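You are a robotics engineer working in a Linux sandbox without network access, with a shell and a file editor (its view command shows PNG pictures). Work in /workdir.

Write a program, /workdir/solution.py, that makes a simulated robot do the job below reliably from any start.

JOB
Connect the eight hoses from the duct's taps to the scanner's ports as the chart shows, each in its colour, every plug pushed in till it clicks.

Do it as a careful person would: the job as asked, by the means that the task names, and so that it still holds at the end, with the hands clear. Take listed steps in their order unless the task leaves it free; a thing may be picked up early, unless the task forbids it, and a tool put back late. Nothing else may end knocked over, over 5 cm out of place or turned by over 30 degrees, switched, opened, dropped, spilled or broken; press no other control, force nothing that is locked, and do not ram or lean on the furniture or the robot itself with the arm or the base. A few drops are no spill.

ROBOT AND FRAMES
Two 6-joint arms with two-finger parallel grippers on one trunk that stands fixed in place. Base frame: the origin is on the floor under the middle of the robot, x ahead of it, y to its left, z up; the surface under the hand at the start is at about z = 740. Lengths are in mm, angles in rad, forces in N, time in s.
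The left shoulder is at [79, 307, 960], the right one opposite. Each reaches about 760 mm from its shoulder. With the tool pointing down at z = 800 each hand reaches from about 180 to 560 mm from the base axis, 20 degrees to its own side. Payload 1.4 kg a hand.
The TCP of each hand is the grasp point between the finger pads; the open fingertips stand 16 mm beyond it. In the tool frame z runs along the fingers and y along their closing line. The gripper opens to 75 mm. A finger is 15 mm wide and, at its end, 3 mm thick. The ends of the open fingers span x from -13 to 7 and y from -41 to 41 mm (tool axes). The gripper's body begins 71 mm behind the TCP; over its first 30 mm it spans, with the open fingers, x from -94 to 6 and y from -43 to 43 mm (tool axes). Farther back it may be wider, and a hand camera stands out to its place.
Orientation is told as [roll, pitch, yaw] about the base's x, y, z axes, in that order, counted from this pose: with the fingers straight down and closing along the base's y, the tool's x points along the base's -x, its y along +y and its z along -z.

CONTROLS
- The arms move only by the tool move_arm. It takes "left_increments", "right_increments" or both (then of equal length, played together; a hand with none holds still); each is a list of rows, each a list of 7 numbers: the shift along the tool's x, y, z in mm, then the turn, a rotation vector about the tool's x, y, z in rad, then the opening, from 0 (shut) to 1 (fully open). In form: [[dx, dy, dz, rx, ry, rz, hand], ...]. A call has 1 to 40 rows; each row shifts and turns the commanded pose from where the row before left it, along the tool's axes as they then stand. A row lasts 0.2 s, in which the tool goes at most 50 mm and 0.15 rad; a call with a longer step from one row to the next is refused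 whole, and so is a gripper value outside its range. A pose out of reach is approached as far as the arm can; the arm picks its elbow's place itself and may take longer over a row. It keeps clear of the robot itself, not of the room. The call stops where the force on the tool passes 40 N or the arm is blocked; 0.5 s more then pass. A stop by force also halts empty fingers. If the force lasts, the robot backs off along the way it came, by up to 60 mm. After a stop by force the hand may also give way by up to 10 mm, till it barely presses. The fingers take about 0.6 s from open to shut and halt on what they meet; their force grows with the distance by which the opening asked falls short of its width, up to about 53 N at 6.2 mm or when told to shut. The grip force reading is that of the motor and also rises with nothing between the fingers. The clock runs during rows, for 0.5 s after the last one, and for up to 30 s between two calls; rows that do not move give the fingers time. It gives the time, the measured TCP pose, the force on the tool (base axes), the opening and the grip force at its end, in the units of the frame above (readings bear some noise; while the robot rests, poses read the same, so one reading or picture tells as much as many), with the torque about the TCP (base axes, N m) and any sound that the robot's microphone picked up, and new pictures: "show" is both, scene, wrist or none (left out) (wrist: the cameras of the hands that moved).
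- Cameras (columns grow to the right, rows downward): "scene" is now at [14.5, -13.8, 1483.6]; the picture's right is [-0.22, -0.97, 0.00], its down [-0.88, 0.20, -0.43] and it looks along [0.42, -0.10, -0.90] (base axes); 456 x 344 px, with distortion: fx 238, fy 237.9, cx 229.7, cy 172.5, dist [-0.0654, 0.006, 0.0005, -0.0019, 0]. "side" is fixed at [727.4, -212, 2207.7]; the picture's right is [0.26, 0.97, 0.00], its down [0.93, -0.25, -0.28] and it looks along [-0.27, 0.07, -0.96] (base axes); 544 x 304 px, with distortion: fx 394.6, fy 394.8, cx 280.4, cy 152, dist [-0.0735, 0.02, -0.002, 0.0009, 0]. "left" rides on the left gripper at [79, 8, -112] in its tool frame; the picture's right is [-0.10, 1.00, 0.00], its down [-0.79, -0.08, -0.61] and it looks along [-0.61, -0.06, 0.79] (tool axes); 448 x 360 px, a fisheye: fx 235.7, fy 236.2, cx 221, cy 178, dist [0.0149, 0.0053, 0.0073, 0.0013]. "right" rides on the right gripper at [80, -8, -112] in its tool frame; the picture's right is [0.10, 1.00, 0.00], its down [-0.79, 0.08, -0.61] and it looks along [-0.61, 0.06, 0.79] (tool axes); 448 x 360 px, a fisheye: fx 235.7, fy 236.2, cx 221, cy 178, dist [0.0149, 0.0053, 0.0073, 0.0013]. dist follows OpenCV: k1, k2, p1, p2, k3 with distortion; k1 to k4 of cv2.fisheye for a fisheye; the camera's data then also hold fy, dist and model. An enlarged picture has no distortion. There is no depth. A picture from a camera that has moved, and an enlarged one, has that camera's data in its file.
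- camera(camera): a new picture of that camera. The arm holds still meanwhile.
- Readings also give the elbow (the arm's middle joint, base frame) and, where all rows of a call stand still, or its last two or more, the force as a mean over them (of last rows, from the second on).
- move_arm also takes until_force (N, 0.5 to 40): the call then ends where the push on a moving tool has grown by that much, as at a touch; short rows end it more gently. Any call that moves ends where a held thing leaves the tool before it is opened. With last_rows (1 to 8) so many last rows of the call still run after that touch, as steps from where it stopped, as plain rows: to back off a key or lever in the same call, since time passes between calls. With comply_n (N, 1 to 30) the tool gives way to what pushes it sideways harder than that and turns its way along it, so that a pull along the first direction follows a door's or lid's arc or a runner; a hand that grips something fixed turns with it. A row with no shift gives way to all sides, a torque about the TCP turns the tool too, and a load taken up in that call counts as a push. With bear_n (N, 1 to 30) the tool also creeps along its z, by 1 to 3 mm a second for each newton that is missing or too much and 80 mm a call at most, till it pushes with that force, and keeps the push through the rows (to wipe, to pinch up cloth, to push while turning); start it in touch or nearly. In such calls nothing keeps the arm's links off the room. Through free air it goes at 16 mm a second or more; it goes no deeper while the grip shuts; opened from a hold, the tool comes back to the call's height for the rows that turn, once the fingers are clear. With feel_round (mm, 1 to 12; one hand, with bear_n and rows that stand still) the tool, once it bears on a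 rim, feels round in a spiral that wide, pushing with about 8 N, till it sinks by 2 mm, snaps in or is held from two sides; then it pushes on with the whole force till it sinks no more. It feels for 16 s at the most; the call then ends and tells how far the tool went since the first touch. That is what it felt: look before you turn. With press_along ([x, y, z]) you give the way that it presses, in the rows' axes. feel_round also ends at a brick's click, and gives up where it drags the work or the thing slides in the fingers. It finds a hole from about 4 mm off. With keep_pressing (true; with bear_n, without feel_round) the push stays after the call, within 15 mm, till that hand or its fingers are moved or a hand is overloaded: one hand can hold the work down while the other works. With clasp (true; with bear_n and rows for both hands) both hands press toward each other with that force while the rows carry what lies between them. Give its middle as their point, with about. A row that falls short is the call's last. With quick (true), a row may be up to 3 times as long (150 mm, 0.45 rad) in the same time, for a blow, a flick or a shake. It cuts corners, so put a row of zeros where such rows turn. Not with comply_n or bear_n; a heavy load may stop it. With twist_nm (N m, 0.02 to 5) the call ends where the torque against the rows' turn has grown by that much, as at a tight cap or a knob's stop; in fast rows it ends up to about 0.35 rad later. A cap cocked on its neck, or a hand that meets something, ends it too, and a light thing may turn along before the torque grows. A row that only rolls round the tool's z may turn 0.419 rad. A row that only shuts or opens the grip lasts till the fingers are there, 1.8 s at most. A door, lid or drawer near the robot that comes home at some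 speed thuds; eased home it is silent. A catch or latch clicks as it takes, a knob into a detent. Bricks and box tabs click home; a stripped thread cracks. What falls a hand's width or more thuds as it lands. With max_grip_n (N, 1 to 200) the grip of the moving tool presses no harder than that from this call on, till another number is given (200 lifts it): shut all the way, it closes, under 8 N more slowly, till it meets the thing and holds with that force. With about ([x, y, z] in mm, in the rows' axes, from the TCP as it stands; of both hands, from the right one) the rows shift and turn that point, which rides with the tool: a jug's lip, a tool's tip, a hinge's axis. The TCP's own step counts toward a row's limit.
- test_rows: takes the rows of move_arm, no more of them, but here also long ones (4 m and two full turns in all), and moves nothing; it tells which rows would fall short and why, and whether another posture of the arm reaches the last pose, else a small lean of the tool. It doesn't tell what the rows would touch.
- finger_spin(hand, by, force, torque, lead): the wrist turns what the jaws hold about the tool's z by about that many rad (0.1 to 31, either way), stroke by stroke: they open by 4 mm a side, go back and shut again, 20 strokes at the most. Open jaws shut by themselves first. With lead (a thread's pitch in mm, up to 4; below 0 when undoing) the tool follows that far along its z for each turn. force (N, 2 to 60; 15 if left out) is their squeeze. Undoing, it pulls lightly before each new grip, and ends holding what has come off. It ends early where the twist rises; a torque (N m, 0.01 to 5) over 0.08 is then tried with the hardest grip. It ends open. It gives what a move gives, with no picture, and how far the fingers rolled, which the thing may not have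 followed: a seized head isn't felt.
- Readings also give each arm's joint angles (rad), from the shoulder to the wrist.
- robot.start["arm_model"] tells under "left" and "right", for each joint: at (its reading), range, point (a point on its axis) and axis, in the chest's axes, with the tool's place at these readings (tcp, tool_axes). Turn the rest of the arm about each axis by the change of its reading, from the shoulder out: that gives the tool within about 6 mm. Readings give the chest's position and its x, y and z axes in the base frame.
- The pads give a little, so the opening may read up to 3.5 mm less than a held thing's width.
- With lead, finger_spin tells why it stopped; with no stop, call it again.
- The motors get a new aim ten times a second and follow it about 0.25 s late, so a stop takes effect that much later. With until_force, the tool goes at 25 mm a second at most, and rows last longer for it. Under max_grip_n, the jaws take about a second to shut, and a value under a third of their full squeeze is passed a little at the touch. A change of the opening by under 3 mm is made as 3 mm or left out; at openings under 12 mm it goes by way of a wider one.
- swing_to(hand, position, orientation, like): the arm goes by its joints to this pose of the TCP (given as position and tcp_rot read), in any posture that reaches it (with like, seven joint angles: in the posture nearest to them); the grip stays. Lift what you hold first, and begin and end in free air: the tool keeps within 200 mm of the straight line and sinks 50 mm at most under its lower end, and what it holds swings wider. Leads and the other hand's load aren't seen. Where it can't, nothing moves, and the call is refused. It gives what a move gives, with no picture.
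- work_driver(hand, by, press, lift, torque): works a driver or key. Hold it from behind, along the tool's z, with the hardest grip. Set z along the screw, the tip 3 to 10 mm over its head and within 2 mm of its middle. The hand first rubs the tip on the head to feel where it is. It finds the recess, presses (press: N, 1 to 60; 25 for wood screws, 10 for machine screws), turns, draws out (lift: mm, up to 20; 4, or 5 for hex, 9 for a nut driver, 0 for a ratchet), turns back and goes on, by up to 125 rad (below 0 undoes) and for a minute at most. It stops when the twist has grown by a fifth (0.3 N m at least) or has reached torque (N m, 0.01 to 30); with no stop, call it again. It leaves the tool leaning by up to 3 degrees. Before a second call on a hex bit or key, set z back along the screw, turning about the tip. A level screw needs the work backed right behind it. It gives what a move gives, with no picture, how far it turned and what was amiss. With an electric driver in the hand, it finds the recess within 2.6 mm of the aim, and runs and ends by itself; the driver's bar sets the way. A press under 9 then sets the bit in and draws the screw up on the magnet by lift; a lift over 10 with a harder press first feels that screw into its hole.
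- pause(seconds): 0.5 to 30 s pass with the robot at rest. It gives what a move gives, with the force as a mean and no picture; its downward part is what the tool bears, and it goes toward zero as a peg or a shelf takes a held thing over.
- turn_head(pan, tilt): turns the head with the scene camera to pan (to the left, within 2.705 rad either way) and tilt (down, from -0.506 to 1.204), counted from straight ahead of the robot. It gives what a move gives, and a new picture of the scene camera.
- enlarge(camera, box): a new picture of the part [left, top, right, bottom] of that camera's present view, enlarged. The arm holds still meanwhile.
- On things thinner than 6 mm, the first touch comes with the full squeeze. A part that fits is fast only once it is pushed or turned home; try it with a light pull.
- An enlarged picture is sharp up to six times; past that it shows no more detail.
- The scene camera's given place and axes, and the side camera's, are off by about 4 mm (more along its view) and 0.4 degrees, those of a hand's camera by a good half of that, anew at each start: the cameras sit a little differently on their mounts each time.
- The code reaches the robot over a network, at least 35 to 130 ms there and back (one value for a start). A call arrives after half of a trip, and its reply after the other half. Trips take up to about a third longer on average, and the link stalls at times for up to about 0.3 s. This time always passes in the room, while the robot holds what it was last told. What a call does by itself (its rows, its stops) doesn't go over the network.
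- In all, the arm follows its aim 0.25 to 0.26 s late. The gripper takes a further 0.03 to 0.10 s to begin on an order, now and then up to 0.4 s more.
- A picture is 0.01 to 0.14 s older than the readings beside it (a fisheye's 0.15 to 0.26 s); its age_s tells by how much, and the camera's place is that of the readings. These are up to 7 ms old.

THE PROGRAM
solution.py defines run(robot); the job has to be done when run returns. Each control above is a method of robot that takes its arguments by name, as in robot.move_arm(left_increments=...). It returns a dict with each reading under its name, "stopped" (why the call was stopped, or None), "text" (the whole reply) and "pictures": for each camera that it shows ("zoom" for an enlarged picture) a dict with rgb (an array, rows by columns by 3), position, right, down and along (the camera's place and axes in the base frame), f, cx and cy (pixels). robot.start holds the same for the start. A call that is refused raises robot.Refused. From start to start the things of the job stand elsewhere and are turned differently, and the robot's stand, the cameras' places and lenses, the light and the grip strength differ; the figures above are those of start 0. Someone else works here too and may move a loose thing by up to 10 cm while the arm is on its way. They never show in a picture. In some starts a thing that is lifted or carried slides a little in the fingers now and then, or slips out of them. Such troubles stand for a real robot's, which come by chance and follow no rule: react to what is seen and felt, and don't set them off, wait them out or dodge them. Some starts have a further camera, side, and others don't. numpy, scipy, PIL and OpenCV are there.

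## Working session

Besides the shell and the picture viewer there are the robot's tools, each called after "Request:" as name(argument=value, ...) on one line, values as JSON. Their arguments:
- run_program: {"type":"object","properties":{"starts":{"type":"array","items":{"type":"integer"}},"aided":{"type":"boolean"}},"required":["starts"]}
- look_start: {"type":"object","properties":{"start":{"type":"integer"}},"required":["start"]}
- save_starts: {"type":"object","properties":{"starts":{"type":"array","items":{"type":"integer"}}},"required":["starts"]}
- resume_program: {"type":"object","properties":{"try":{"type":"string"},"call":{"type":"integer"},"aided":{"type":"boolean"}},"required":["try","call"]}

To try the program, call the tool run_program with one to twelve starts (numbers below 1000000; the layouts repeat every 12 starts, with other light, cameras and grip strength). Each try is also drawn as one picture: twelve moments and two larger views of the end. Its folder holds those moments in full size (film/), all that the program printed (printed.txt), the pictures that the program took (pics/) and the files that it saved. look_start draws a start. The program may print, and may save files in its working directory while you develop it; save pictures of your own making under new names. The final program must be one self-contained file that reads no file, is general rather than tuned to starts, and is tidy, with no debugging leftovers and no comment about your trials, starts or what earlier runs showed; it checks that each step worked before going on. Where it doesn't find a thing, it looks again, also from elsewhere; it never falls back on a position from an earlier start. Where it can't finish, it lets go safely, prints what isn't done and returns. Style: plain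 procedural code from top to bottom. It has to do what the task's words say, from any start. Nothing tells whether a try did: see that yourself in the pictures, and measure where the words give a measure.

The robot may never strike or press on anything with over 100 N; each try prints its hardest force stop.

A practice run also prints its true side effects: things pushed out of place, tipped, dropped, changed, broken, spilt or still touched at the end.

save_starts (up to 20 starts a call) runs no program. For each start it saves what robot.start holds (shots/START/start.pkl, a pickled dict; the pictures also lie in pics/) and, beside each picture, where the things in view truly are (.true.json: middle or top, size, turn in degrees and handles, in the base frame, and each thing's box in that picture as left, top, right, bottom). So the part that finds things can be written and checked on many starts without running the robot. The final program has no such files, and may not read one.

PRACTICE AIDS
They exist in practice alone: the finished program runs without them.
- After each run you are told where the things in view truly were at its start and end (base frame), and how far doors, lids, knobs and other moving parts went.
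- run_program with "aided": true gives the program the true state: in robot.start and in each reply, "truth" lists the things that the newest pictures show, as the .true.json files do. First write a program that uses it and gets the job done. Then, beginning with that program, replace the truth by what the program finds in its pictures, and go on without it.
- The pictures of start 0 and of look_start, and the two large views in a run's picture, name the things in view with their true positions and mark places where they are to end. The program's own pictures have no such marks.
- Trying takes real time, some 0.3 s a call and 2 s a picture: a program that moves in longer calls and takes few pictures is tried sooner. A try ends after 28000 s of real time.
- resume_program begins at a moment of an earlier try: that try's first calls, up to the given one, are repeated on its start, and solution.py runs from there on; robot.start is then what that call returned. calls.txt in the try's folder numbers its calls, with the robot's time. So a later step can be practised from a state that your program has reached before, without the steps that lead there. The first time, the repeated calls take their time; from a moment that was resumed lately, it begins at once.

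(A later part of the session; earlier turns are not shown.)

```bash
cd /workdir && cat src/p6_grips.py src/p9_main.py src/dev.py
```

```text
# ---------------------------------------------------------------- holding plugs

# In the tool's frame: the camera's line of sight to the fingertips, the way a held pin points, and where
# the middle of a plug comes to sit when it is taken from the table or in the air.
SIGHT = unit([-79.0, 0.0, 112.0])
PIN_WAY = unit([np.sin(np.radians(54)), 0.0, np.cos(np.radians(54))])
TABLE_GRIP = 7.0 * PIN_WAY + 11.8 * SIGHT
AIR_GRIP = 7.6 * PIN_WAY + 9.8 * SIGHT
# Ways to hand a hose over: the holding hand's heading, the taking hand's heading and by how much it leans back
# (all in degrees), and how far ahead of the robot the free plug hangs.
HANDOVERS = ((87, 90, 0, 345), (-6, 34, 3, 430), (-15, 15, 2, 430), (87, 90, 5, 345), (72, 62, 4, 400), (24, 50, 4, 410))
HANGING_HEIGHT, SHOWING_HEIGHT = 1025.0, 1295.0


def held_plug(hand):
    """The held plug's frame in the base frame."""
    tool, held = pose(hand), STATE["held"][hand]
    return placed(tool, held[0]), tool[1] @ held[1]


def note_held(hand, plug):
    position, axes = pose(hand)
    STATE["held"][hand] = axes.T @ (plug[0] - position), axes.T @ plug[1]


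def grips(hand):
    """Whether the shut fingers have anything between them, if only the hose."""
    return STATE["opening"][hand] == 0 and reading(hand, "grip_width") > 0.8


def holds(hand):
    """Whether a plug is still between the fingers."""
    if hand in STATE["held"] and not 11.0 < reading(hand, "grip_width") < 17.0:
        log("LOST", hand, reading(hand, "grip_width"))  # DEV
        del STATE["held"][hand]
    return hand in STATE["held"]


def carry(goals, speed=170.0):
    """Moves hands and checks that they get there with what they hold."""
    holding = [hand for hand in SIDE if holds(hand)]
    if move(goals, speed)["stopped"]:
        raise Trouble("an arm was held up")
    if not all([holds(hand) for hand in holding]):
        raise Trouble("a plug slipped out")


def inspect(hand, colour, pic=None):
    """Measures how the plug sits in the fingers; with a picture given, the last measure is kept to if it fits."""
    plug, quality = held_plug(hand), 0.0
    if pic is not None:
        plug, quality = refine_plug(pic, plug, [1, 1, 1, 2, 1.5, 1.5])
        log("  track", hand, quality)  # DEV
    if quality < 0.55:
        pic = close_up(hand, placed(held_plug(hand), [TIP, -0.8 * TIP]), 8)
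        plug = held_plug(hand)
        guesses = [(plug[0] + plug[1][:, 0] * shift, plug[1]) for shift in range(-9, 10, 3)]
        plug, misfit = fit_plug(coloured(pic, colour, plug[0]), guesses, [4, 4, 0.1, 0.1, 0.1, 1])
        plug, quality = sharpened(pic, plug, (-7, -3.5, 0, 3.5, 7), (-12, 0, 12))
        dev_plug("held", hand, pic, plug, misfit, quality)  # DEV
        if misfit > 0.4:
            raise Trouble("the plug does not show between the fingers")
    note_held(hand, plug)


def grip_lean(hand):
    """The angle (degrees) between the fingers and the held plug's pin."""
    pin = STATE["held"][hand][1][:, 0]
    return np.degrees(np.arctan2(pin[0], pin[2]))


def grip_fault(hand, lean=53.0):
    """How far the grip is from one that can push the plug home; up to 1 will do."""
    middle, axes = STATE["held"][hand]
    past_tips = (middle - (5, 0, 16)) @ axes[:, 0]
    return max(abs(grip_lean(hand) - lean) / 10, abs(axes[1, 0]) / 0.15, abs(past_tips + 6) / 5, abs(middle @ SIGHT - 9) / 7.5)


def close_on(hand, plug):
    """Shuts the fingers on a plug, which they centre and straighten; returns whether they hold it."""
    note_held(hand, plug)
    middle, axes = STATE["held"][hand]
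    STATE["held"][hand] = middle * (1, 0, 1), turn_onto(axes[:, 0], axes[:, 0] * (1, 0, 1)) @ axes
    grip(hand, 0)
    return holds(hand)


def taking_pose(hand, middle, pin, heading, lean_back=0.0):
    """The tool pose that takes a hanging plug from the hand's own side; leaning back (degrees) clears the hose."""
    pin_way = turn([0, np.radians(lean_back), 0]) @ PIN_WAY
    axes = plug_axes(pin, level(-heading * SIDE[hand])) @ plug_axes(pin_way, SIGHT).T
    return middle - axes @ AIR_GRIP, axes


def showing_pose(hand, way):
    """The pose in which a hand, rolled on its side, lets the free plug hang in front of the robot."""
    heading, _, _, ahead = way
    axes = tool_axes(-heading * SIDE[hand], 82) @ turn(UP * np.radians(90 * SIDE[hand]))
    return (ahead, 0, SHOWING_HEIGHT) + 90 * level((90 - heading) * SIDE[hand]), axes


def hang_out(hand):
    """Raises a hose beside the rig, letting it swing round in front of the hand so that it hangs free of it."""
    x, y, z = pose(hand)[0]
    if z > SHOWING_HEIGHT - 40:
        return
    y = SIDE[hand] * max(SIDE[hand] * y, SIDE[hand] * beside_rig(hand, 330)[1])
    top = (430, y, SHOWING_HEIGHT - 10)
    if z > 1000:
        carry({hand: in_line(hand, top, 60, np.clip(-np.degrees(joints(hand)[5]), -90, 90))})
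    carry({hand: in_line(hand, (np.clip(x, 340, 440), y, 1060), 30)})
    carry({hand: in_line(hand, top, 60, 90 * SIDE[hand])})


def find_hanging(hand, colour, expected, reach):
    pic = close_up(hand, expected, 0.75 * reach + 28)
    found = hanging_plugs(coloured(pic, colour, expected), expected, reach)
    if not found:
        return None
    plug, misfit = min(found, key=lambda fit: fit[1] + np.linalg.norm(fit[0][0] - expected) / 2000)
    quality = 0  # DEV
    if reach < 50:
        plug, quality = sharpened(pic, plug, leans=(-8, 8))
    dev_plug("hanging", hand, pic, plug, misfit, quality)  # DEV
    return plug


def spot_hanging(hand, colour, way):
    """Has the other hand show its hose, lets the swinging die down and finds the free plug's middle from afar."""
    _, heading, _, ahead = way
    expected = np.array([ahead, 0.0, HANGING_HEIGHT])
    hang_out(OTHER[hand])
    STATE["opening"][hand] = 1.0
    for shift in (0 * UP, -40 * UP, 70 * UP):
        position, axes = taking_pose(hand, expected + shift, -UP, heading)
        carry({OTHER[hand]: showing_pose(OTHER[hand], way), hand: (position - 140 * axes @ SIGHT, axes)})
        call("pause", seconds=4)
        plug = find_hanging(hand, colour, expected, 130)
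        if plug is not None:
            log("  hangs at", (plug[0] - expected).round(), way)  # DEV
            return plug[0]
    raise Trouble("the hanging plug is not in view")


def close_in(hand, colour, middle, way):
    """Brings the open fingers round a hanging plug and returns its frame; None if the hose keeps it away from them.

    A hand that leans back from the start, to leave a bent hose room, also stays wide open and follows the
    plug's sideways slant only in part, so that the hose passes between the fingers' heels.
    """
    _, heading, lean_back, _ = way
    roomy, untouched, sideways = lean_back > 0, -UP, level(90 - heading * SIDE[hand])
    for standoff in (60, 24, 0, 0, 0, 0, 0):
        slant = unit(untouched - 0.45 * roomy * (untouched @ sideways) * sideways)
        position, axes = taking_pose(hand, middle, slant, heading, lean_back)
        STATE["opening"][hand] = 1.0 if standoff > 30 or roomy else 42 / 75
        tool = position - standoff * axes @ SIGHT, axes
        if not (reaches(hand, position, axes, 0.02) and reaches(hand, *tool, 0.0)):
            return None
        if move({hand: tool}, 100 if standoff else 60)["stopped"]:
            return None
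        plug = find_hanging(hand, colour, middle, 25 + standoff / 3) or find_hanging(hand, colour, middle, 70)
        if plug is None:
            return None
        middle = plug[0]
        off, pin = pose(hand)[1].T @ (middle - pose(hand)[0]) - AIR_GRIP, pose(hand)[1].T @ plug[1][:, 0]
        if standoff < 30 and off @ SIGHT > standoff + 20 - lean_back:
            return None
        if standoff or off @ SIGHT < 3.5:
            untouched = plug[1][:, 0]
        if standoff:
            continue
        if (abs(off @ PIN_WAY) < 2.6 and -5 < off @ SIGHT < 3.5 and abs(off[1]) < 7
                and angle_between(pin * (1, 0.3 if roomy else 1, 1), PIN_WAY) < 8):
            return plug
        if off @ SIGHT >= 3.5:
            lean_back = min(lean_back + 3, 6)
        call("pause", seconds=1.5)
    return None


def take_hanging(hand, colour):
    """Takes the plug that hangs under the other hand; if the hose's bend is in the way, it is met from another side."""
    for way in HANDOVERS:
        for _ in range(2):
            plug = close_in(hand, colour, spot_hanging(hand, colour, way), way)
            if plug is not None and close_on(hand, plug):
                inspect(hand, colour)
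                if grip_fault(hand) < 0.95:
                    return
                log("NOTE poor grip %.2f" % grip_fault(hand))  # DEV
            relax(hand, opening=60)
            carry({hand: shifted(hand, -100 * unit(pose(hand)[1] @ SIGHT * (1, 1, 0)))})
            if plug is None:
                break
    raise Trouble("the hanging plug does not come between the fingers")


def hand_back(hand):
    """Leaves a hose to the other hand, letting go of the plug near where it is going to hang."""
    place = np.array([HANDOVERS[0][3], 15 * SIDE[hand], HANGING_HEIGHT])
    carry({OTHER[hand]: showing_pose(OTHER[hand], HANDOVERS[0]), hand: upright(hand, -75 * SIDE[hand], place)})
    let_go(hand)

# ---------------------------------------------------------------- the job

ATTEMPTS = 11         # for one hose, before the next one has its turn
TIME_LIMIT = 9000.0   # s, after which nothing new is begun


def side_by_side(near):
    """Carries both plugs, pins down, to in front of the robot; the near hand's is the farther out.

    If a hand points outward, both first turn inward, which parts their wrists.
    """
    if any(SIDE[hand] * pose(hand)[1][1, 2] > 0.05 for hand in SIDE):
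        carry({hand: (pose(hand)[0], turn(-0.45 * SIDE[hand] * UP) @ pose(hand)[1]) for hand in SIDE})
    carry({hand: upright(hand, -50 * SIDE[hand], np.array([430 if hand == near else 370, 95 * SIDE[hand], 1020]))
           for hand in SIDE})


def secure(near, colour):
    """Gets both plugs of one hose into the two hands, each in a grip that can push it home."""
    for _ in range(9):
        holding = [hand for hand in SIDE if holds(hand)]
        if not holding:
            pick_up(near, colour)
        elif len(holding) == 1:
            take_hanging(OTHER[holding[0]], colour)
        else:
            side_by_side(near)
            for hand in SIDE:
                inspect(hand, colour)
            worst = max(SIDE, key=grip_fault)
            log("faults", [round(grip_fault(hand), 2) for hand in SIDE])  # DEV
            if grip_fault(worst) <= 1:
                return
            hand_back(worst)
    raise Trouble("the plugs do not sit well in the fingers")


def start_both(near, holes, colour):
    """Puts both plugs of a hose into their holes so far that they stand by themselves; returns the holes' frames.

    Both pins are entered before either is pushed, so that a failure is easily undone.
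    """
    secure(near, colour)
    dev_checkpoint()  # DEV
    for heights in ((130, 170), (55, 55)):
        carry({hand: hover(hand, name, height) for (hand, name), height in zip(holes.items(), heights)})
    frames = {hand: enter(hand, name, colour) for hand, name in holes.items()}
    for hand, name in holes.items():
        frames[hand] = start_in(hand, name, colour, frames[hand])
        STATE["in seal"].append(hand)
    STATE["in seal"].clear()
    return frames


def recover(near, keep):
    """After a failed step: frees the hands, except that one which holds a plug may keep it."""
    holding = [hand for hand in (near, OTHER[near]) if holds(hand)]
    while STATE["in seal"]:
        if STATE["in seal"][-1] in holding:
            pull_out(STATE["in seal"][-1])
        STATE["in seal"].pop()
    aloft = holding or [hand for hand in (near, OTHER[near]) if grips(hand) and pose(hand)[0][2] > TABLE + 45][:1]
    for hand in SIDE:
        if hand not in aloft and STATE["opening"][hand] == 0:
            relax(hand, opening=40)
    move({hand: rise(hand, 1040 if aloft else 900) for hand in SIDE}, 100)
    if len(aloft) == 2:
        aloft.sort(key=grip_fault)
        try:
            side_by_side(near)
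            hand_back(aloft[1])
        except Trouble:
            if all([holds(hand) for hand in SIDE]):
                let_go(min(SIDE, key=lambda hand: pose(hand)[0][2]))
            raise
    if aloft:
        park(OTHER[aloft[0]])
        if not (holding and keep):
            lay_down(aloft[0])


def push_both(near, holes, colour, frames):
    """Pushes both plugs home, the tap's first unless the other arm hinders it, and takes each hand out of the way."""
    frames[near] = seat(near, holes[near], colour, frames[near], give_way=True)
    first = near if holes[near] in STATE["clicked"] else OTHER[near]
    for hand in (first, OTHER[first]):
        seat(hand, holes[hand], colour, frames[hand])
        let_go(hand)
        move({hand: rise(hand, 980)})
        if hand == first:
            move({hand: shifted(hand, 150 * level(90 * SIDE[hand]))})


def connect(tap, port, colour):
    """Tries to connect one hose, beginning anew when a step fails; ends with both hands free."""
    near = "left" if TAPS[tap][1] > 0 else "right"
    holes = {near: tap, OTHER[near]: port}
    for attempt in range(ATTEMPTS + 3):
        giving_up = attempt >= ATTEMPTS or LINK["readings"]["t"] > TIME_LIMIT
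        try:
            if attempt:
                recover(near, keep=attempt % 3 and not giving_up)
            if giving_up:
                return
            log("======", (tap, port, colour)); dev_checkpoint()  # DEV
            frames = start_both(near, holes, colour)
        except Trouble as trouble:
            log("TROUBLE", trouble)  # DEV
            print(f"{colour} hose from {tap} to {port}: {trouble}")
        else:
            STATE["done"].append((tap, port, colour))
            push_both(near, holes, colour, frames)
            return


def put_away():
    """Lets go of whatever is still held and takes the hands clear."""
    for hand in SIDE:
        try:
            if STATE["opening"][hand] == 0:
                let_go(hand)
            park(hand)
        except Trouble as trouble:
            print(f"{hand} hand: {trouble}")


def run(robot):
    try:
        if dev_restore(robot): return dev_rest()  # DEV
        begin(robot)
        park(*SIDE)
        STATE["chart"] = sorted(study_rig(), key=lambda row: (row[2] != "red", abs(TAPS[row[0]][1])))
        for row in 2 * STATE["chart"]:
            if row not in STATE["done"]:
                connect(*row)
    except Trouble as trouble:
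        print(f"Stopped: {trouble}")
    put_away()
    dev_end()  # DEV
    missing = [name for name in HOLES if name not in STATE["clicked"]]
    print(f"Not done: no plug has clicked into {', '.join(missing)}" if missing else "All eight hoses are connected.")
import pickle, time, base64, zlib
np.set_printoptions(precision=2, suppress=True, linewidth=200)
_OUT = open("out.txt", "w"); _LOG = []; _N = [0]
def log(*a):
    print('%4d %6.1f' % (_N[0], LINK["readings"]["t"]), *[round(float(x), 3) if isinstance(x, (float, np.floating)) else x for x in a], file=_OUT, flush=True)
def dev_call(c, kw, r):
    _N[0] += 1
    extra = [l for l in r['text'].split('\n') if not l.startswith(('t:', 'left_', 'right_', 'chest', 'head', 'left joints', 'right joints', 'stops so far'))]
    if c not in ('enlarge', 'camera', 'turn_head') and extra: log('  !!', c, str(extra)[:260])
    if 'truth' in r: LINK['truth'] = r['truth']
def dev_move(h, goal):
    p, R = pose(h); e = p - goal[0]
    if VERBOSE > 1 or np.linalg.norm(e) > 9: log('  move', h[0], np.round(goal[0]), 'err', e.round(1), np.degrees(turn_vector(R @ goal[1].T)).round(1), 'sag', np.round(1000 * STATE['sag'][h]).astype(int), 'F', reading(h, 'force'))
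def dev_keep(name, *data):
    pickle.dump(data, open('%s_%04d.pkl' % (name, _N[0]), 'wb'))
def dev_image(name, im):
    cv2.imwrite('%04d_%s.jpg' % (_N[0], name), np.ascontiguousarray(np.clip(im, 0, 255).astype(np.uint8)[..., ::-1]))
def dev_checkpoint():
    open('state_%04d.bin' % _N[0], 'wb').write(zlib.compress(pickle.dumps(STATE))); log('checkpoint')
def dev_restore(robot):
    if RESUME is None: return False
    LINK.update(robot=robot, readings=robot.start); STATE.update(pickle.loads(zlib.decompress(base64.b64decode(RESUME[1])))); _N[0] = RESUME[0]
    for k, v in {'free spot': {h: (420, 60) for h in SIDE}, 'in seal': [], 'clicked': set()}.items(): STATE.setdefault(k, v)
    return True
def true_plugs():
    out = []
    for t in LINK.get('truth', []):
        if 'plug' in t['name']:
            a, b = np.radians(t['yaw'] + 90), np.radians(t['tilt']); d = np.array([np.cos(a) * np.sin(b), np.sin(a) * np.sin(b), -np.cos(b)])
            out.append((np.array(t['centre'], float) - 2.75 * d, d))
    return out
VERBOSE = False
RESUME = None
def dev_plug(kind, hand, pic, plug, misfit, quality):
    p, R = pose(hand); a = R.T @ plug[1][:, 0]; m = R.T @ (plug[0] - p); z = plug[1].T @ R[:, 1]
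    txt = 'pin %.1f y %.1f dep %.1f th %.1f side %.1f roll %.0f mis %.2f q %.2f' % (m @ PIN_WAY, m[1], m @ SIGHT, np.degrees(np.arctan2(a[0], a[2])), np.degrees(a[1]), (np.degrees(np.arctan2(z[2], z[1])) + 30) % 60 - 30, misfit, quality)
    log(kind, hand[0], plug[0].round(0), txt, 'w', reading(hand, 'grip_width')); dev_image(kind, overlay(pic, [plug], text='%d %s' % (_N[0], kind)))
def dev_choices(hand, pic, choices):
    best = {}
    for c in sorted(choices, key=lambda c: c[0]): best.setdefault(id(c[1]), c)
    log('choices', ' '.join('(%.0f %.0f b%.0f s%d o%d: %.1f)' % (*c[1][0][:2], np.degrees(np.arctan2(c[1][1][1, 0], c[1][1][0, 0])) % 360, c[2], c[3], c[0]) for c in best.values())); dev_image('table', overlay(pic, [c[1] for c in best.values()])[::-1, ::-1])
def dev_pinch(view, middle, heading, tilt, cost):
    im = overlay(view); u = project(view, [middle + 16 * level(heading + 90), middle - 16 * level(heading + 90), middle, middle + 25 * level(heading)]).astype(int)
    cv2.line(im, tuple(u[0]), tuple(u[1]), (0, 160, 0), 2); cv2.line(im, tuple(u[2]), tuple(u[3]), (0, 0, 0), 1)
    log('hose at', middle.round(), heading, tilt, cost); dev_image('table', im[::-1, ::-1])
def overlay(pic, plugs=(), hole=None, name=None, text=''):
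    im = np.clip(pic['rgb'], 0, 255).astype(np.uint8); im = np.ascontiguousarray((255 * (im / 255.) ** 0.7).astype(np.uint8))
    for pl in plugs:
        for part in (BODY, COLLAR, PIN, CONE):
            u = project(pic, placed(pl, part)).astype(np.float32)
            cv2.polylines(im, [np.clip(cv2.convexHull(u) * 16, -1e6, 1e6).astype(np.int32)], True, (0, 255, 0), 1, cv2.LINE_8, 4)
    if hole is not None:
        for n in PLATES[plate_of(name)][0]:
            u = project(pic, placed(hole, prism([(0, 4.1)], 16)[:, [1, 2, 0]] + HOLES[n] - HOLES[name]))
            if abs(u).max() < 2000: cv2.polylines(im, [(u * 16).astype(np.int32)], True, (255, 255, 0), 1, cv2.LINE_8, 4)
    cv2.putText(im, text, (4, im.shape[0] - 6), 0, 0.6, (255, 0, 255), 2)
    return im
def dev_hole(kind, hand, name, pic, hole, score):
    (a, l, h), _ = landing(hand, hole); e = hole_frame(name); v = unit((hole[0] - pic['position']) * (1, 1, 0)); d = plug_tip(hand) - hole[0]
    pin = hole[1].T @ held_plug(hand)[1][:, 0]; m = STATE['held'][hand]
    log(kind, hand[0], name, 's %.2f' % score, 'ahead %.1f left %.1f h %.1f' % (a, l, h), 'view %.1f %.1f' % (d @ v, d @ np.cross(UP, v)), 'lean %.1f' % np.degrees(np.arccos(-pin[2])),
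        *(('off', (hole[0] - e[0]).round(1), np.degrees(turn_vector(hole[1] @ e[1].T)).round(1)) if kind == 'find' else ('held', placed(m, TIP).round(1))))
    if VERBOSE: dev_keep(kind, {**pic, 'rgb': np.clip(pic['rgb'], 0, 255).astype(np.uint8)}, held_plug(hand), hole, name, hand)
    dev_image(kind, overlay(pic, [held_plug(hand)], hole, name, '%d %s %s' % (_N[0], kind, name)))
def dev_try(hand, name, hole):
    (a, l, h), _ = landing(hand, hole); v = unit((hole[0] - hand_camera(hand)['position']) * (1, 1, 0)); b = np.degrees(joints(hand)[0])
    STATE['try'] = 'ahead %.1f left %.1f h %.1f skew %.0f cam %.0f' % (a, l, h, np.degrees(np.arctan2(v[1], v[0])) - b, (hand_camera(hand)['position'] - hole[0])[2]); log('TRY', hand[0], name, STATE['try'])
def dev_end():
    turn_head(0, 0.95); dev_image("end", overlay(close_up("scene", placed(STATE["frame"]["scanner"], np.r_[SCANNER, DUCT]), 20)))
def dev_rest():
    for row in 2 * STATE["chart"]:
        if row not in STATE["done"]: connect(*row)
    put_away(); dev_end(); print(len(STATE["done"]), "done", sorted(STATE["clicked"]))
```

```bash
cd /workdir && cat src/p8_insert.py dev/e33.py
```

```text
# ---------------------------------------------------------------- pushing plugs home

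def plug_tip(hand):
    return placed(held_plug(hand), TIP)


def upright(hand, heading, tip, normal=UP):
    """The tool pose that puts the held plug's tip at this place, its pin against normal and the hand toward heading."""
    held = STATE["held"][hand]
    axes = plug_axes(-normal, level(heading)) @ plug_axes(held[1][:, 0], SIGHT).T
    return tip - axes @ placed(held, TIP), axes


def expected_hole(hand, name):
    """Where a hand will find a hole by its own readings, which differ from the head camera's."""
    place, axes = hole_frame(name)
    return place + STATE["hole offset"][hand], axes


def pushing(hand, q, force):
    """How far the commands have to lead these joint angles for the held plug's tip to push with this force (N)."""
    tip = placed(arm_pose(hand, q), placed(STATE["held"][hand], TIP))
    return jacobian(hand, q, tip).T @ force / 1000 / STIFFNESS


def pressing(hand, q, normal, force):
    """The lead that presses the pin into its hole with this force; None if there is no room for it.

    The push slants forward, and outward if need be, as the command of the soft arm has to stay clear of the robot.
    """
    forward = arm_pose(hand, q)[1][:, 2] * (1, 1, 0)
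    for extra in (0, 0.06, 0.12, 0.18):
        lead = pushing(hand, q, force * ((0.37 + 0.75 * extra) * forward + 0.7 * extra * level(0) - normal))
        if all(reaches(hand, *arm_pose(hand, q + share * lead), 0.02) for share in (0.5, 1)):
            return lead
    return None


def best_heading(hand, name, place):
    """The heading (degrees) nearest to the arm's own in which a hand stays clear of the hoses and has room to press."""
    inward = -SIDE[hand]
    wanted = inward * arm_bearing(hand, place)
    if name in TAPS:
        hoses = [(tap, port) for tap, port, _ in STATE["chart"] if -inward * (TAPS[name] - TAPS[tap])[1] >= 0]
        beyond = max(-inward * (0.45 * TAPS[tap] + 0.55 * PORTS[port] - TAPS[name])[1] for tap, port in hoses)
        wanted = max(wanted, np.degrees(np.arctan2(beyond + 72, 92)))
    else:
        wanted = np.clip(wanted, 10, 42)
    for force, widest in ((34, 80 if name in TAPS else 50), (15, 80), (0, 80)):
        for heading in sorted(range(0, widest + 1, 2), key=lambda heading: abs(heading - wanted)):
            low, high = (upright(hand, inward * heading, place + UP * height) for height in (-8, 60))
            if reaches(hand, *low) and reaches(hand, *high) and pressing(hand, arm_joints(hand, *low), UP, force) is not None:
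                return inward * heading
    raise Trouble(f"hole {name} is out of reach")


def hover(hand, name, height):
    """The pose with the held plug's tip at this height over a hole, or as near to that as the arm reaches."""
    place = expected_hole(hand, name)[0]
    position, axes = upright(hand, best_heading(hand, name, place), place + UP * height)
    nearer = [position - back * level(arm_bearing(hand, position)) for back in range(0, 100, 10)]
    return next((place for place in nearer if slack(hand, place, axes) > 0.1), position), axes


def find_hole(hand, name):
    """The frame of a hole as the camera of the hand above it sees it."""
    expected = expected_hole(hand, name)
    pic = close_up(hand, expected[0], 85)
    fits = [fit_hole(pic, name, frame, held_plug(hand), [8, 8, 8, 5, 5, 5], (2.5, 1.2))
            for frame in search_hole(pic, name, expected)[:3]]
    hole, score = max(fits, key=lambda fit: fit[1])
    dev_hole("find", hand, name, pic, hole, score)  # DEV
    if score < 0.6:
        raise Trouble(f"hole {name} is not in view")
    STATE["hole offset"][hand] = hole[0] - hole_frame(name)[0]
    return hole


def watch_hole(hand, name, colour, hole):
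    """Measures anew how the plug sits in the fingers and where the hole is; None if the hole doesn't show.

    From low down the plate's distance can't be judged, so there it is taken from the arm's readings.
    """
    pic = close_up(hand, [hole[0], placed(held_plug(hand), -0.4 * TIP)], 30)
    inspect(hand, colour, pic)
    spread = [3, 3, 2, 1, 1, 1] if (pic["position"] - hole[0]) @ hole[1][:, 2] > 42 else [3, 3, 0.01, 0.4, 0.4, 0.1]
    seen, score = fit_hole(pic, name, hole, held_plug(hand), spread, (2.5, 1.2, 0.6))
    dev_hole("watch", hand, name, pic, seen, score)  # DEV
    return seen if score > 0.45 else None


def landing(hand, hole):
    """How far ahead and left of the hole the tip lands if the shoulder lowers it, and its height over the plate.

    Also gives how each of the three changes with the joints (mm per rad).
    """
    q, tip, normal = joints(hand), plug_tip(hand), hole[1][:, 2]
    left = level(np.degrees(q[0]) + 90)
    rates = jacobian(hand, q, tip)
    ahead = unit(np.cross(left, normal))
    ways = np.array([ahead - normal * (ahead @ rates[:, 1]) / (normal @ rates[:, 1]), np.cross(normal, ahead), normal])
    return ways @ (tip - hole[0]), ways @ rates


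def depth_in(hand, hole):
    """How deep the pin is in the hole, from where the camera's line of sight to the hole passes the pin."""
    eye, (middle, axes) = hand_camera(hand)["position"], held_plug(hand)
    return TIP[0] - np.linalg.lstsq(np.column_stack([axes[:, 0], eye - hole[0]]), eye - middle, rcond=None)[0][0]


def nudge(hand, joint, change):
    """Turns one joint a little while the others stay where their friction holds them."""
    before, way = joints(hand), np.eye(6)[joint] * np.sign(change)
    aim = np.where(way, before + change + STATE["sag"][hand] + way * FRICTION, STATE["aim"][hand])
    play({hand: [aim, aim]})
    note_sag(hand, before, way)
    log("  nudge", joint, round(1000 * change, 1), "got", np.round(1000 * (joints(hand) - before), 1))  # DEV


def planar_steps(hand):
    """The joint steps that take the tip 1 mm forward, 1 mm down, or pitch the hand about it by 1 degree."""
    q = joints(hand)
    rates = jacobian(hand, q, plug_tip(hand))[:, 1:4]
    return np.pad(np.linalg.inv([level(np.degrees(q[0])) @ rates, -rates[2], np.degrees([1, 1, 1])]).T, ((0, 0), (1, 2)))


def line_up(hand, name, colour, heading, hole, short, aside):
    """Brings the tip just over the plate, about so many mm short and left of the hole; None if it fails."""
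    for tries in range(12):
        (ahead, left, height), rates = landing(hand, hole)
        normal = hole[1][:, 2]
        lean = angle_between(held_plug(hand)[1][:, 0], -normal)
        if tries > 4 and height > 12:
            raise Trouble("the hand is held back")
        if not (tries and -4.5 < ahead + short < 1.5 and abs(left) < 5 and 2.5 < height < 10 and lean < 2.5):
            goal = hole[0] + normal * (6.5 if tries else 20) - short * level(np.degrees(joints(hand)[0]))
            carry({hand: upright(hand, heading, goal, normal)}, 60)
        elif abs(left - aside) > 0.6 + 0.07 * tries:
            nudge(hand, 4, (aside - left) / rates[1, 4])
        else:
            return hole
        hole = watch_hole(hand, name, colour, hole)
        if hole is None:
            break
    return None


def slide_in(hand, hole, beyond):
    """Sets the tip down and slides it forward under a light load till it drops or is beyond mm past the hole."""
    (_, _, height), rates = landing(hand, hole)
    forward = planar_steps(hand)[0]
    load = pushing(hand, joints(hand), -2 * hole[1][:, 2])
    start = STATE["aim"][hand].copy()
    start[1] = joints(hand)[1] + STATE["sag"][hand][1] + FRICTION[1] - height / rates[2, 1]
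    play({hand: [start, start, start + 0.6 * load, start + load]})
    for way in np.arange(2, 19, 1.5):
        ahead, _, height = landing(hand, hole)[0]
        log("   slide", way, landing(hand, hole)[0].round(1))  # DEV
        if height < -3.2 or ahead > beyond:
            break
        play({hand: [start + load + forward * way]})
    rest = joints(hand) + STATE["sag"][hand]
    play({hand: [rest + share * load for share in (1.5, 2.5, 2.5, 1.2, 1.2)]})


def is_in(hand, hole):
    """Whether the pin is in the hole's mouth at least."""
    _, left, height = landing(hand, hole)[0]
    return depth_in(hand, hole) > 2.3 and height < -1.8 and abs(left) < 3


def enter(hand, name, colour):
    """Puts the held plug's pin into a hole as far as it slides freely; returns the hole's frame."""
    sag = STATE["sag"][hand]
    for short, aside, beyond in ((0, 0, 2), (1.5, 0, 4), (1, 1.2, 3), (1, -1.2, 3), (4, 0, 6), (2, 2.2, 4), (2, -2.2, 4)):
        inspect(hand, colour)
        if grip_fault(hand) > 1.15:
            raise Trouble("the plug has shifted in the fingers")
        hole = find_hole(hand, name)
        hole = line_up(hand, name, colour, best_heading(hand, name, hole[0]), hole, short, aside)
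        if hole is not None:
            dev_try(hand, name, hole)  # DEV
            slide_in(hand, hole, beyond)
            hole = watch_hole(hand, name, colour, hole)
            log("ENTER", hand, name, aside, hole and depth_in(hand, hole), hole and is_in(hand, hole))  # DEV
        if hole is not None and is_in(hand, hole):
            return hole
        STATE["sag"][hand] = sag
        carry({hand: rise(hand, pose(hand)[0][2] + 50)}, 60)
    raise Trouble(f"the pin does not find hole {name}")


def press(hand, name, normal, force):
    """Pushes the pin along its hole, rocking it a little, with as much of this force (N) as there is room for.

    Notes a click. Returns False if the other arm was in the way.
    """
    rest = joints(hand) + STATE["sag"][hand]
    for force in range(force, 0, -2):
        lead = pressing(hand, rest, normal, force)
        if lead is not None:
            rock = 2.5 * planar_steps(hand)[2]
            leads = [lead / 2, lead, lead + rock, lead - rock, lead + rock, lead - rock, lead / 2, lead / 30, lead / 30]
            log("  press", force)  # DEV
            text = play({hand: [np.clip(rest + lead, LOW, HIGH) for lead in leads]}, quick=True)["text"]
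            if "snap" in text:
                STATE["clicked"].add(name)
                log("SEAT", hand, name, "%d%s" % (force, "s" * int(grip_lean(hand) < 42)))  # DEV
            return "other arm" not in text
    return True


def start_in(hand, name, colour, hole):
    """Pushes an entered pin through the hole's seal, entering it anew if it only stood on the rim; returns the hole's frame."""
    for tries in range(3):
        if tries:
            carry({hand: rise(hand, pose(hand)[0][2] + 50)}, 60)
            hole = enter(hand, name, colour)
        for force in (14, 20):
            press(hand, name, hole[1][:, 2], force)
            hole = watch_hole(hand, name, colour, hole) or hole
            log("SEAL", hand, name, force, depth_in(hand, hole))  # DEV
            if name in STATE["clicked"] or depth_in(hand, hole) > 5.5:
                return hole
            if depth_in(hand, hole) < 2.3:
                break
    raise Trouble(f"the pin does not go into hole {name}")


def pull_out(hand):
    """Draws a pin that is not yet home straight out of its hole."""
    rest, height = joints(hand) + STATE["sag"][hand], plug_tip(hand)[2]
    for force in (6, 10, 14, 18, 24, 30):
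        lead = pushing(hand, rest, -force * held_plug(hand)[1][:, 0])
        play({hand: [np.clip(rest + lead, LOW, HIGH)]}, quick=True)
        log("  pull", force, plug_tip(hand)[2] - height)  # DEV
        if plug_tip(hand)[2] > height + 12:
            return


def relax(hand, opening):
    """Opens the fingers (mm), with the arm pushing no longer."""
    STATE["held"].pop(hand, None)
    STATE["opening"][hand] = opening / 75
    play({hand: [joints(hand) + STATE["sag"][hand]] * 3})
    STATE["aim"][hand] = joints(hand) + STATE["sag"][hand]


def grip_anew(hand, colour, plug):
    """Opens the fingers and takes a plug that stands in its hole in the proper grip."""
    relax(hand, opening=29)
    facing, correction = pose(hand)[1][:, 2] * (1, 1, 0), np.zeros(3)
    for _ in range(5):
        axes = plug_axes(plug[1][:, 0], facing) @ plug_axes(PIN_WAY, SIGHT).T
        position = plug[0] - axes @ AIR_GRIP
        touch_down(hand, (position + correction, axes))
        correction = np.clip(correction + 0.6 * (position - pose(hand)[0]), -8, 8)
        pic = close_up(hand, placed(plug, [0.7 * TIP, -0.8 * TIP]), 14)
        plug, misfit = fit_plug(coloured(pic, colour, plug[0]), [plug], [5, 5, 3, 0.1, 1, 1])
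        plug, quality = sharpened(pic, plug)
        dev_plug("standing", hand, pic, plug, misfit, quality)  # DEV
        off = abs(pose(hand)[1].T @ (plug[0] - pose(hand)[0]) - AIR_GRIP)
        if misfit > 0.4 or (off < (2.5, 4, 2.5)).all():
            break
    if misfit > 0.4 or (off > (4.5, 7, 4.5)).any() or not close_on(hand, plug):
        raise Trouble("the fingers do not get round the plug in its hole")
    inspect(hand, colour)


def steepen(hand, colour):
    """Tilts the hand up about a plug that stands in its hole, holding it lightly, so that the wrist can push harder."""
    (position, axes), (middle, held_axes) = pose(hand), STATE["held"][hand]
    for angle in np.radians(np.arange(grip_lean(hand) - 33, 5, -3)):
        tilted = axes @ turn([0, angle, 0])
        goal = position + (axes - tilted) @ middle - 2 * UP, tilted
        if reaches(hand, *goal, 0.15):
            play({hand: [STATE["aim"][hand]] * 4}, max_grip_n=7)
            log("  light", reading(hand, "grasp_force"), reading(hand, "grip_width"), np.degrees(angle))  # DEV
            touch_down(hand, goal)
            play({hand: [STATE["aim"][hand]] * 4}, max_grip_n=200)
            log("NOTE tilted %.0f" % np.degrees(turn_vector(axes.T @ pose(hand)[1])[1]), reading(hand, "grasp_force"), (pose(hand)[0] - goal[0]).round(1))  # DEV
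            STATE["held"][hand] = middle, turn([0, -angle, 0]) @ held_axes
            inspect(hand, colour)
            return


def seat(hand, name, colour, hole, give_way=False):
    """Pushes a plug that stands in its hole harder and harder till it clicks; returns the hole's frame.

    With give_way it stops as soon as the other arm is in the way.
    """
    depth, normal = 7.5, hole[1][:, 2]
    for tries, force in enumerate((28, 34, 40, 38, 44, 50, 38, 44, 50, 44, 50, 50)):
        if name in STATE["clicked"]:
            break
        try:
            if not holds(hand) or tries in (6, 9) or tries and grip_fault(hand, min(grip_lean(hand), 53)) > 1.3:
                axes = plug_axes(-normal, pose(hand)[1][:, 2])
                grip_anew(hand, colour, (hole[0] - axes @ (TIP - (depth, 0, 0)), axes))
            if tries > 2 or pressing(hand, joints(hand) + STATE["sag"][hand], normal, force) is None:
                steepen(hand, colour)
            hole = placed(held_plug(hand), TIP - (depth, 0, 0)), hole[1]
            if not press(hand, name, normal, force) and give_way:
                break
            seen = watch_hole(hand, name, colour, hole) if name not in STATE["clicked"] else None
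            if seen is not None:
                hole, depth = seen, depth_in(hand, seen)
                log("  depth", depth)  # DEV
                if depth > 12.1:
                    STATE["clicked"].add(name)
                    log("NOTE no click heard")  # DEV
        except Trouble as trouble:
            log("TROUBLE", trouble)  # DEV
            print(f"hole {name}: {trouble}")
            let_go(hand)
    return hole


def let_go(hand):
    """Opens the fingers round their plug and draws them back."""
    relax(hand, opening=26)
    position, axes = pose(hand)
    ways = [UP * 20 - back * axes @ SIGHT for back in (36, 24, 12)]
    move({hand: shifted(hand, next((way for way in ways if reaches(hand, position + way, axes, 0.02)), UP * 20))}, 100)
_survey = survey
def survey(hand, colour):
    view = _survey(hand, colour)
    if STATE.get("far only"):
        n, lab, st, c = cv2.connectedComponentsWithStats(cv2.dilate((view['share'] > 0.5).astype(np.uint8), disc(7)))
        k = max((k for k in range(1, n) if st[k, 4] > 1500), key=lambda k: c[k][1])
        STATE["far"] = on_table(view, c[k]); log("far", STATE["far"].round())
        view["share"] = view["share"] * (lab == k) * (STATE["far"][0] > 600)
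    return view
def run(robot):
    begin(robot); park(*SIDE)
    STATE["chart"] = sorted(study_rig(), key=lambda row: (row[2] != "red", abs(TAPS[row[0]][1])))
    if STATE["frame"]["scanner"][0][0] < 310:
        for k in (0, 1, 6): connect(*STATE["chart"][k])
    else:
        STATE["far only"] = True
        for hand, colour in (("right", "blue"), ("left", "red")):
            for attempt in range(3):
                try:
                    log("======", ("H", "0"))
                    if survey(hand, colour)["share"].sum() == 0: break
                    pick_up(hand, colour)
                    if holds(hand): lay_down(hand)
                    park(hand)
                except Trouble as t:
                    log("TROUBLE", t); recover(hand, False); park(hand)
    put_away(); dev_end()
```

```bash
cd /workdir && cat runs/049_start37/out.txt | cut -c1-220 | head -90; ls runs/049_start37 runs/049_start37/film; cat dev/picof.py; cat montage.py
```

```text
   2    1.8 mount left [-1.54  1.44  1.7 ] [0.93 0.99 1.09]
   3    1.8 mount right [-1.23  0.01  2.59] [0.94 1.   1.07]
   6    6.9   parked left [ 2.  1.  0.  2. -4. -2.]
   7    7.7   parked right [-1. -8.  5. -2. -2. -1.]
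   8    8.8 rig score 0.185 [ 392. -144.  740.]
  10    8.8 scanner holes [0.95 0.96 0.94 0.93 0.95 0.95 0.95 0.94]
  10    8.8    fit 0.995 0.491 [0.06 0.01 0.03 0.04 0.05 0.01 0.01 0.07]
  11    8.8 red holes [0.92 0.93 0.89 0.88]
  11    8.8    fit 0.99 0.53 [0.01 0.02 0.02 0.01]
  12    8.8 blue holes [0.93 0.92 0.92 0.94]
  12    8.8    fit 0.991 0.551 [0.02 0.03 0.03 0.02]
  13    8.8 chart [0.99 0.97 0.97 0.97 0.99 0.94 0.96 0.96 0.97 0.96 0.99 0.95 0.97 0.92 0.95 0.96]
  13    8.8 ====== ('H', '0')
  18   11.1 far [ 677. -501.  747.]
  23   12.4 far [ 677. -501.  747.]
  23   12.4 choices 
  23   12.4 hose at [ 658. -527.  747.] 315 46 3.091
  23   12.4 spot (385, 20) -1
  28   22.9   move r [ 658. -516.  747.] err [ 3.1 -2.  15.9] [-0.3 -0.5 -0.2] sag [  0  23   9 -19   3   1] F [-5.5, 2.3, 5.2]
  29   23.9   feel 10.1 [ 1.3  0.3 -0.4] 752.6
  30   24.8 pinched 3.1 [ 6.05 -3.66  6.1 ]
  31   26.6   move r [ 664. -520.  803.] err [ -6.7   1.6 -13.7] [0.4 1.9 0. ] sag [  0  -2 -11   4   0   1] F [-0.7, 0.6, -0.1]
  39   44.5   parked right [ 1.  1.  4.  0. -0. -0.]
  39   44.5 ====== ('H', '0')
  44   45.6 far [ 478. -517.  747.]
  44   45.6 ====== ('H', '0')
  49   47.9 far [682. 213. 747.]
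  54   49.2 far [682. 213. 747.]
  54   49.2 choices 
  54   49.2 hose at [668. 254. 747.] 405 46 2.84
  54   49.2 spot (455, 20) 1
  60   61.2   feel 9.4 [ 1.2  0.7 -0.3] 740.8
  61   62.1 pinched 0.0 [ 4.91 -2.2  -9.57]
  62   63.7 TROUBLE the fingers did not close on the hose
  67   74.9   parked left [  4.  12. -14.  10.  -1.  -4.]
  67   74.9 ====== ('H', '0')
  72   75.9 far [684. 215. 747.]
  77   77.2 far [684. 215. 747.]
  77   77.2 choices 
  77   77.2 hose at [691. 295. 747.] 390 46 4.558
  77   77.2 spot (455, 20) 1
  78   83.5   move l [680. 289. 862.] err [ 2.5 -1.9 10.8] [-0.  -1.1 -0. ] sag [ 2  9  6 -2 -2 -1] F [-1.1, 1.4, 1.0]
  83   89.1   feel 9.7 [ 1.2 -0.2 -0.6] 738.2
  84   90.0 pinched 0.0 [ 4.37  1.25 -8.26]
  85   91.6   move l [681. 285. 789.] err [-2.8  0.4 -9.4] [0.1 0.7 0. ] sag [ 1 -4 -1  0  1  2] F [-0.8, -0.1, -0.8]
  85   91.6 TROUBLE the fingers did not close on the hose
  88   96.5   move l [676. 286. 953.] err [ -4.9   1.  -14.8] [0.3 2.5 0.1] sag [  1 -22  -2 -15   1   2] F [4.8, -0.6, 0.4]
  90  101.2   parked left [-4.  8. -2.  6.  2.  1.]
  90  101.2 ====== ('H', '0')
  95  102.3 far [682. 226. 747.]
 100  103.6 far [682. 226. 747.]
 100  103.6 choices 
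 100  103.6 hose at [655. 226. 747.] 300 46 3.871
 100  103.6 spot (455, 20) 1
 106  116.0   feel 9.1 [-0.4  0.1 -2.2] 737.7
 107  117.0 pinched 0.0 [ 0.18 -0.95 -9.02]
 108  118.6 TROUBLE the fingers did not close on the hose
 110  121.9   move l [640. 232. 900.] err [ -0.6  -0.6 -11.4] [-0.1  1.3 -0.1] sag [  1 -28  20 -14  -3  -1] F [5.3, 1.0, -0.7]
 111  123.1   move l [640. 231. 895.] err [-2.6 -0.2 -9.4] [-0.1  1.4  0.1] sag [  1 -30  26 -22  -3  -1] F [2.7, 0.2, -0.1]
 113  130.8   parked left [  2.  14. -16.   9.   0.   1.]
runs/049_start37:
0023_table.jpg
0054_table.jpg
0077_table.jpg
0100_table.jpg
0115_end.jpg
calls.txt
film
film.png
out.txt
pics
printed.txt
solution.py

runs/049_start37/film:
00_0s.png
01_11s.png
02_18s.png
03_37s.png
04_48s.png
05_61s.png
06_74s.png
07_84s.png
08_100s.png
09_110s.png
10_123s.png
11_132s.png
import sys,os
def picof(run,call):
    d='/workdir/runs/'+run; pics=sorted((f for f in os.listdir(d+'/pics') if f.endswith('.png') and not f.startswith('000')),key=lambda f:int(f.split('_')[0]))
    calls=[int(l.split()[0]) for l in open(d+'/calls.txt') if l.strip() and l.split()[0].isdigit() and l.split()[-1] in('enlarge','turn_head','camera')]
    return d+'/pics/'+pics[calls.index(call)]
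if __name__=='__main__': print(*[picof(sys.argv[1],int(c)) for c in sys.argv[2:]])
import sys, cv2, numpy as np
def montage(files, out, cols=3, scale=1.0, label=True):
    ims=[cv2.imread(f) if isinstance(f,str) else f for f in files]
    names=[f if isinstance(f,str) else '' for f in files]
    keep=[i for i,m in enumerate(ims) if m is not None]
    ims=[ims[i] for i in keep]; names=[names[i] for i in keep]
    ims=[cv2.resize(m,None,fx=scale,fy=scale,interpolation=cv2.INTER_CUBIC if scale>1 else cv2.INTER_AREA) for m in ims]
    h=max(m.shape[0] for m in ims); w=max(m.shape[1] for m in ims)
    rows=(len(ims)+cols-1)//cols
    M=np.zeros((rows*h,cols*w,3),np.uint8)
    for i,m in enumerate(ims):
        m=m.copy()
        if label and names[i]:
            cv2.putText(m,'/'.join(names[i].split('/')[-3:]).replace('/pics/',' ').replace('.png',''),(3,12),cv2.FONT_HERSHEY_SIMPLEX,0.4,(0,255,255),1)
        M[(i//cols)*h:(i//cols)*h+m.shape[0],(i%cols)*w:(i%cols)*w+m.shape[1]]=m
    cv2.imwrite(out,M)
if __name__=='__main__':
    montage(sys.argv[4:],sys.argv[1],int(sys.argv[2]),float(sys.argv[3]))
```

```bash
cd /workdir && cat runs/049_start46/out.txt | cut -c1-220 | head -90; sed -n 1,40p runs/049_start37/calls.txt | cut -c1-200
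```

```text
   2    2.4 mount left [-1.57 -1.32  6.3 ] [0.91 0.99 1.12]
   3    2.4 mount right [ 1.88  0.24 -1.16] [0.92 0.99 1.11]
   6    7.9   parked left [ 0. -2.  1.  3.  0.  1.]
   7    8.7   parked right [-5. -8.  3. 10.  2.  1.]
   8   10.0 rig score 0.204 [384. -92. 740.]
  10   10.0 scanner holes [0.82 0.81 0.8  0.83 0.84 0.86 0.85 0.84]
  10   10.0    fit 1.005 0.049 [0.01 0.01 0.04 0.04 0.09 0.05 0.02 0.05]
  11   10.0 red holes [0.86 0.87 0.85 0.85]
  11   10.0    fit 1.002 0.002 [0.   0.01 0.   0.  ]
  12   10.0 blue holes [0.88 0.89 0.91 0.9 ]
  12   10.0    fit 1.001 -0.015 [0.01 0.01 0.   0.  ]
  13   10.0 chart [0.97 0.97 0.98 0.98 0.95 0.97 0.97 0.97 0.97 0.96 0.99 0.97 0.96 0.95 0.99 0.95]
  13   10.0 ====== ('H', '0')
  18   12.6 far [ 634. -459.  747.]
  23   14.2 far [ 634. -459.  747.]
  23   14.2 choices 
  23   14.2 hose at [ 658. -481.  747.] 300 46 2.421
  23   14.2 spot (385, 20) 1
  25   21.9   move r [ 652. -470.  802.] err [ 0.2  0.2 10.6] [ 0.1 -0.7  0.4] sag [  1   1  12 -24 -12   1] F [-3.0, 0.4, 4.0]
  27   23.8   move r [ 647. -467.  765.] err [ 8.8  0.  46.7] [ 0.3 -1.6  2.2] sag [  4  30  30 -30 -30 -23] F [-3.0, -0.3, 18.1]
  28   26.4   move r [ 647. -467.  747.] err [10.1  1.1 63.2] [ 0.7 -2.   2.8] sag [  7  30  30 -30 -30 -30] F [-8.8, -0.7, 24.6]
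  29   27.4   feel 9.7 [ 0.2  0.5 -0.5] 799.9
  30   28.4 pinched 0.0 [11.21  2.12 52.33]
  31   30.5   move r [ 657. -466.  850.] err [ -6.3  -0.4 -31.7] [ 0.3  2.4 -1.1] sag [  4  -8  28 -26 -23 -12] F [-0.4, 0.0, -0.5]
  31   30.5 TROUBLE the fingers did not close on the hose
  33   33.5   move r [ 652. -468.  888.] err [ -0.5  -0.6 -13.2] [ 0.   1.5 -0.1] sag [  4 -30  30 -30 -23 -12] F [3.6, -0.6, 0.2]
  35   39.8   move r [ 190. -560. 1020.] err [-4.1  3.7 -7.7] [ 0.   2.1 -0.1] sag [ -4 -24   3 -21   1  -7] F [0.1, 0.7, -2.2]
  36   40.6   parked right [ -3.   6. -10.   8.   7.   6.]
  36   40.6 ====== ('H', '0')
  41   41.7 far [ 634. -459.  747.]
  46   43.4 far [ 634. -459.  747.]
  46   43.4 choices 
  46   43.4 hose at [ 607. -515.  747.] 285 46 2.814
  46   43.4 spot (385, 20) -1
  47   49.3   move r [ 604. -503.  862.] err [3.4 2.3 9.4] [ 0.1 -1.   0.1] sag [ -3   4  17 -13  -3   4] F [-4.6, -0.2, -0.2]
  52   55.2   feel 8.9 [ 0.6  0.2 -0.9] 741.6
  53   56.2 pinched 0.0 [ 6.95 -2.74 -4.23]
  54   57.9 TROUBLE the fingers did not close on the hose
  59   66.8   parked right [ -2.   9. -12.   8.   5.  -2.]
  59   66.8 ====== ('H', '0')
  64   67.9 far [ 632. -461.  747.]
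  69   69.6 far [ 632. -461.  747.]
  69   69.6 choices 
  69   69.6 hose at [ 657. -511.  747.] 300 46 3.64
  69   69.6 spot (385, 20) 1
  71   77.1   move r [ 651. -500.  802.] err [ 6.3 -2.8 14.1] [-0.5 -1.7  0.3] sag [ -1 -16  30 -28  -7   0] F [-1.1, 0.4, 0.5]
  75   81.7   feel 9.6 [-0.3 -1.  -1.3] 738.3
  76   82.9 pinched 0.0 [-7.51 -2.43 -9.11]
  77   84.6 TROUBLE the fingers did not close on the hose
  79   88.0   move r [ 635. -506.  888.] err [ -2.7   1.3 -12. ] [0.4 1.9 0. ] sag [ -1 -30  30 -26  -7   0] F [4.1, -0.8, 0.3]
  82   93.5   parked right [ 6.  7. -7.  7.  2. -1.]
  82   93.5 ====== ('H', '0')
  87   95.6 far [655. 272. 747.]
  92   97.2 far [655. 272. 747.]
  92   97.2 choices 
  92   97.2 hose at [641. 314. 747.] 420 46 2.529
  92   97.2 spot (455, 20) 1
  96  106.8   move l [657. 298. 765.] err [15.6 -0.6 34.7] [ 0.4 -5.1  0.4] sag [  2  30 -14  30  -8  -1] F [-4.8, -0.1, 4.5]
  97  109.2   move l [657. 298. 747.] err [-2.4  3.  13.6] [1.5 0.4 0.3] sag [  2  30  -9   4 -27  -1] F [-7.5, 0.5, 7.3]
  98  110.3   feel 9.2 [-1.1 -0.3 -1.1] 749.7
  99  111.4 pinched 2.4 [ 7.39 -3.    6.87]
 100  111.4   !! move_arm ['stopped in row 6 (left hand): the arm was blocked; the commanded pose is now the measured one']
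 100  113.6   move l [664. 295. 804.] err [-18.1   2.6 -46.5] [1.8 4.2 0.6] sag [  2  30 -14  30  -8  -1] F [5.2, -1.1, -0.5]
 100  113.6 TROUBLE an arm was held up
 102  116.5   move l [646. 297. 799.] err [-13.5   2.3 -15.2] [ 0.4  2.9 -0.1] sag [  2  30 -30  30  -8  -1] F [0.2, 0.1, -0.7]
 103  117.7   move l [632. 299. 818.] err [-8.6  1.6 -2.4] [-0.   1.1  0. ] sag [  2  30 -30  30  -8  -1] F [6.1, -2.4, -0.4]
 104  121.7   move l [ 190.  560. 1020.] err [-1.1  8.9  8.1] [-0.7 -1.1  0.1] sag [-18   5  19   5  12  14] F [0.9, 1.1, 0.1]
 105  122.6   parked left [ -6. -15.  11. -10.   7.   4.]
 105  122.6 ====== ('H', '0')
 110  123.7 far [649. 272. 747.]
 115  125.4 far [649. 272. 747.]
 115  125.4 choices 
 115  125.4 hose at [618. 275. 747.] 405 25 3.192
 115  125.4 spot (455, 20) 1
 116  131.9   move l [613. 270. 866.] err [ 4.4 -2.4 12.4] [-0.5 -1.9  0.1] sag [ 1 16  0 10  3 -4] F [-1.2, 0.0, 0.6]
 117  133.7   move l [613. 270. 806.] err [-13.3   3.  -33.7] [ 0.6  4.2 -0.4] sag [  1 -27  -4   7   3   4] F [5.5, -0.2, -1.1]
 118  133.7 TROUBLE the hose is not where it was seen
 119  135.7   move l [599. 273. 843.] err [ 5.2 -0.5 21.3] [-0.3 -2.5  0.2] sag [ 1 -1  1  6  3  4] F [-4.7, 1.3, -0.1]
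 120  137.0   move l [604. 272. 864.] err [ -7.3   0.4 -13.4] [0.3 2.4 0.2] sag [  1  -7 -10   6   3   4] F [-4.7, 1.1, -1.6]
 121  141.0   move l [ 190.  560. 1020.] err [-2.1  3.9 10.7] [ 1.5 -0.6  0.3] sag [-6  0 11 -2  2  8] F [-0.2, -0.2, 0.7]
 122  141.8   parked left [-7.  8. 23. -8.  1.  6.]
 122  141.8 ====== ('H', '0')
 127  142.9 far [649. 272. 747.]
 132  144.6 far [649. 272. 747.]
 132  144.6 choices 
 132  144.6 hose at [629. 305. 747.] 420 38 3.439
 132  144.6 spot (455, 20) 1
 133  150.8   move l [624. 296. 864.] err [ 1.1 -3.5 12.5] [-0.4 -1.4 -0.1] sag [  3  22 -11   4   2  -4] F [-5.8, 0.9, -0.3]
 134  152.7   move l [624. 296. 804.] err [ -3.8   1.1 -15.7] [ 0.2  1.7 -0.1] sag [ 3 -3 -2  0  2 -1] F [3.0, -1.9, -0.1]
 136  154.5   move l [644. 289. 767.] err [22.8 -1.6 40.7] [ 0.1 -6.8  0.6] sag [  5  28  26  20 -12  -8] F [-6.8, 0.3, 7.3]
1 1.8 s move_arm
2 1.8 s enlarge
3 1.9 s enlarge
4 3.4 s move_arm
5 6.2 s move_arm
6 6.9 s swing_to
7 7.7 s swing_to
8 8.8 s turn_head
9 9.0 s enlarge
10 9.0 s enlarge
11 9.3 s enlarge
12 9.3 s enlarge
13 9.4 s enlarge
14 11.1 s turn_head
15 11.2 s enlarge
16 11.2 s enlarge
17 11.3 s enlarge
18 11.4 s enlarge
19 12.4 s turn_head
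20 12.5 s enlarge
21 12.5 s enlarge
22 12.6 s enlarge
23 12.7 s enlarge
24 18.1 s move_arm
25 19.7 s move_arm
26 19.7 s enlarge
27 21.3 s move_arm
28 22.9 s move_arm
29 23.9 s move_arm
30 24.8 s move_arm
31 26.6 s move_arm
32 30.8 s move_arm
33 33.7 s move_arm
34 36.7 s move_arm
35 37.9 s move_arm
36 39.6 s move_arm
37 41.0 s move_arm
38 43.8 s move_arm
39 44.5 s swing_to
40 45.6 s turn_head
```

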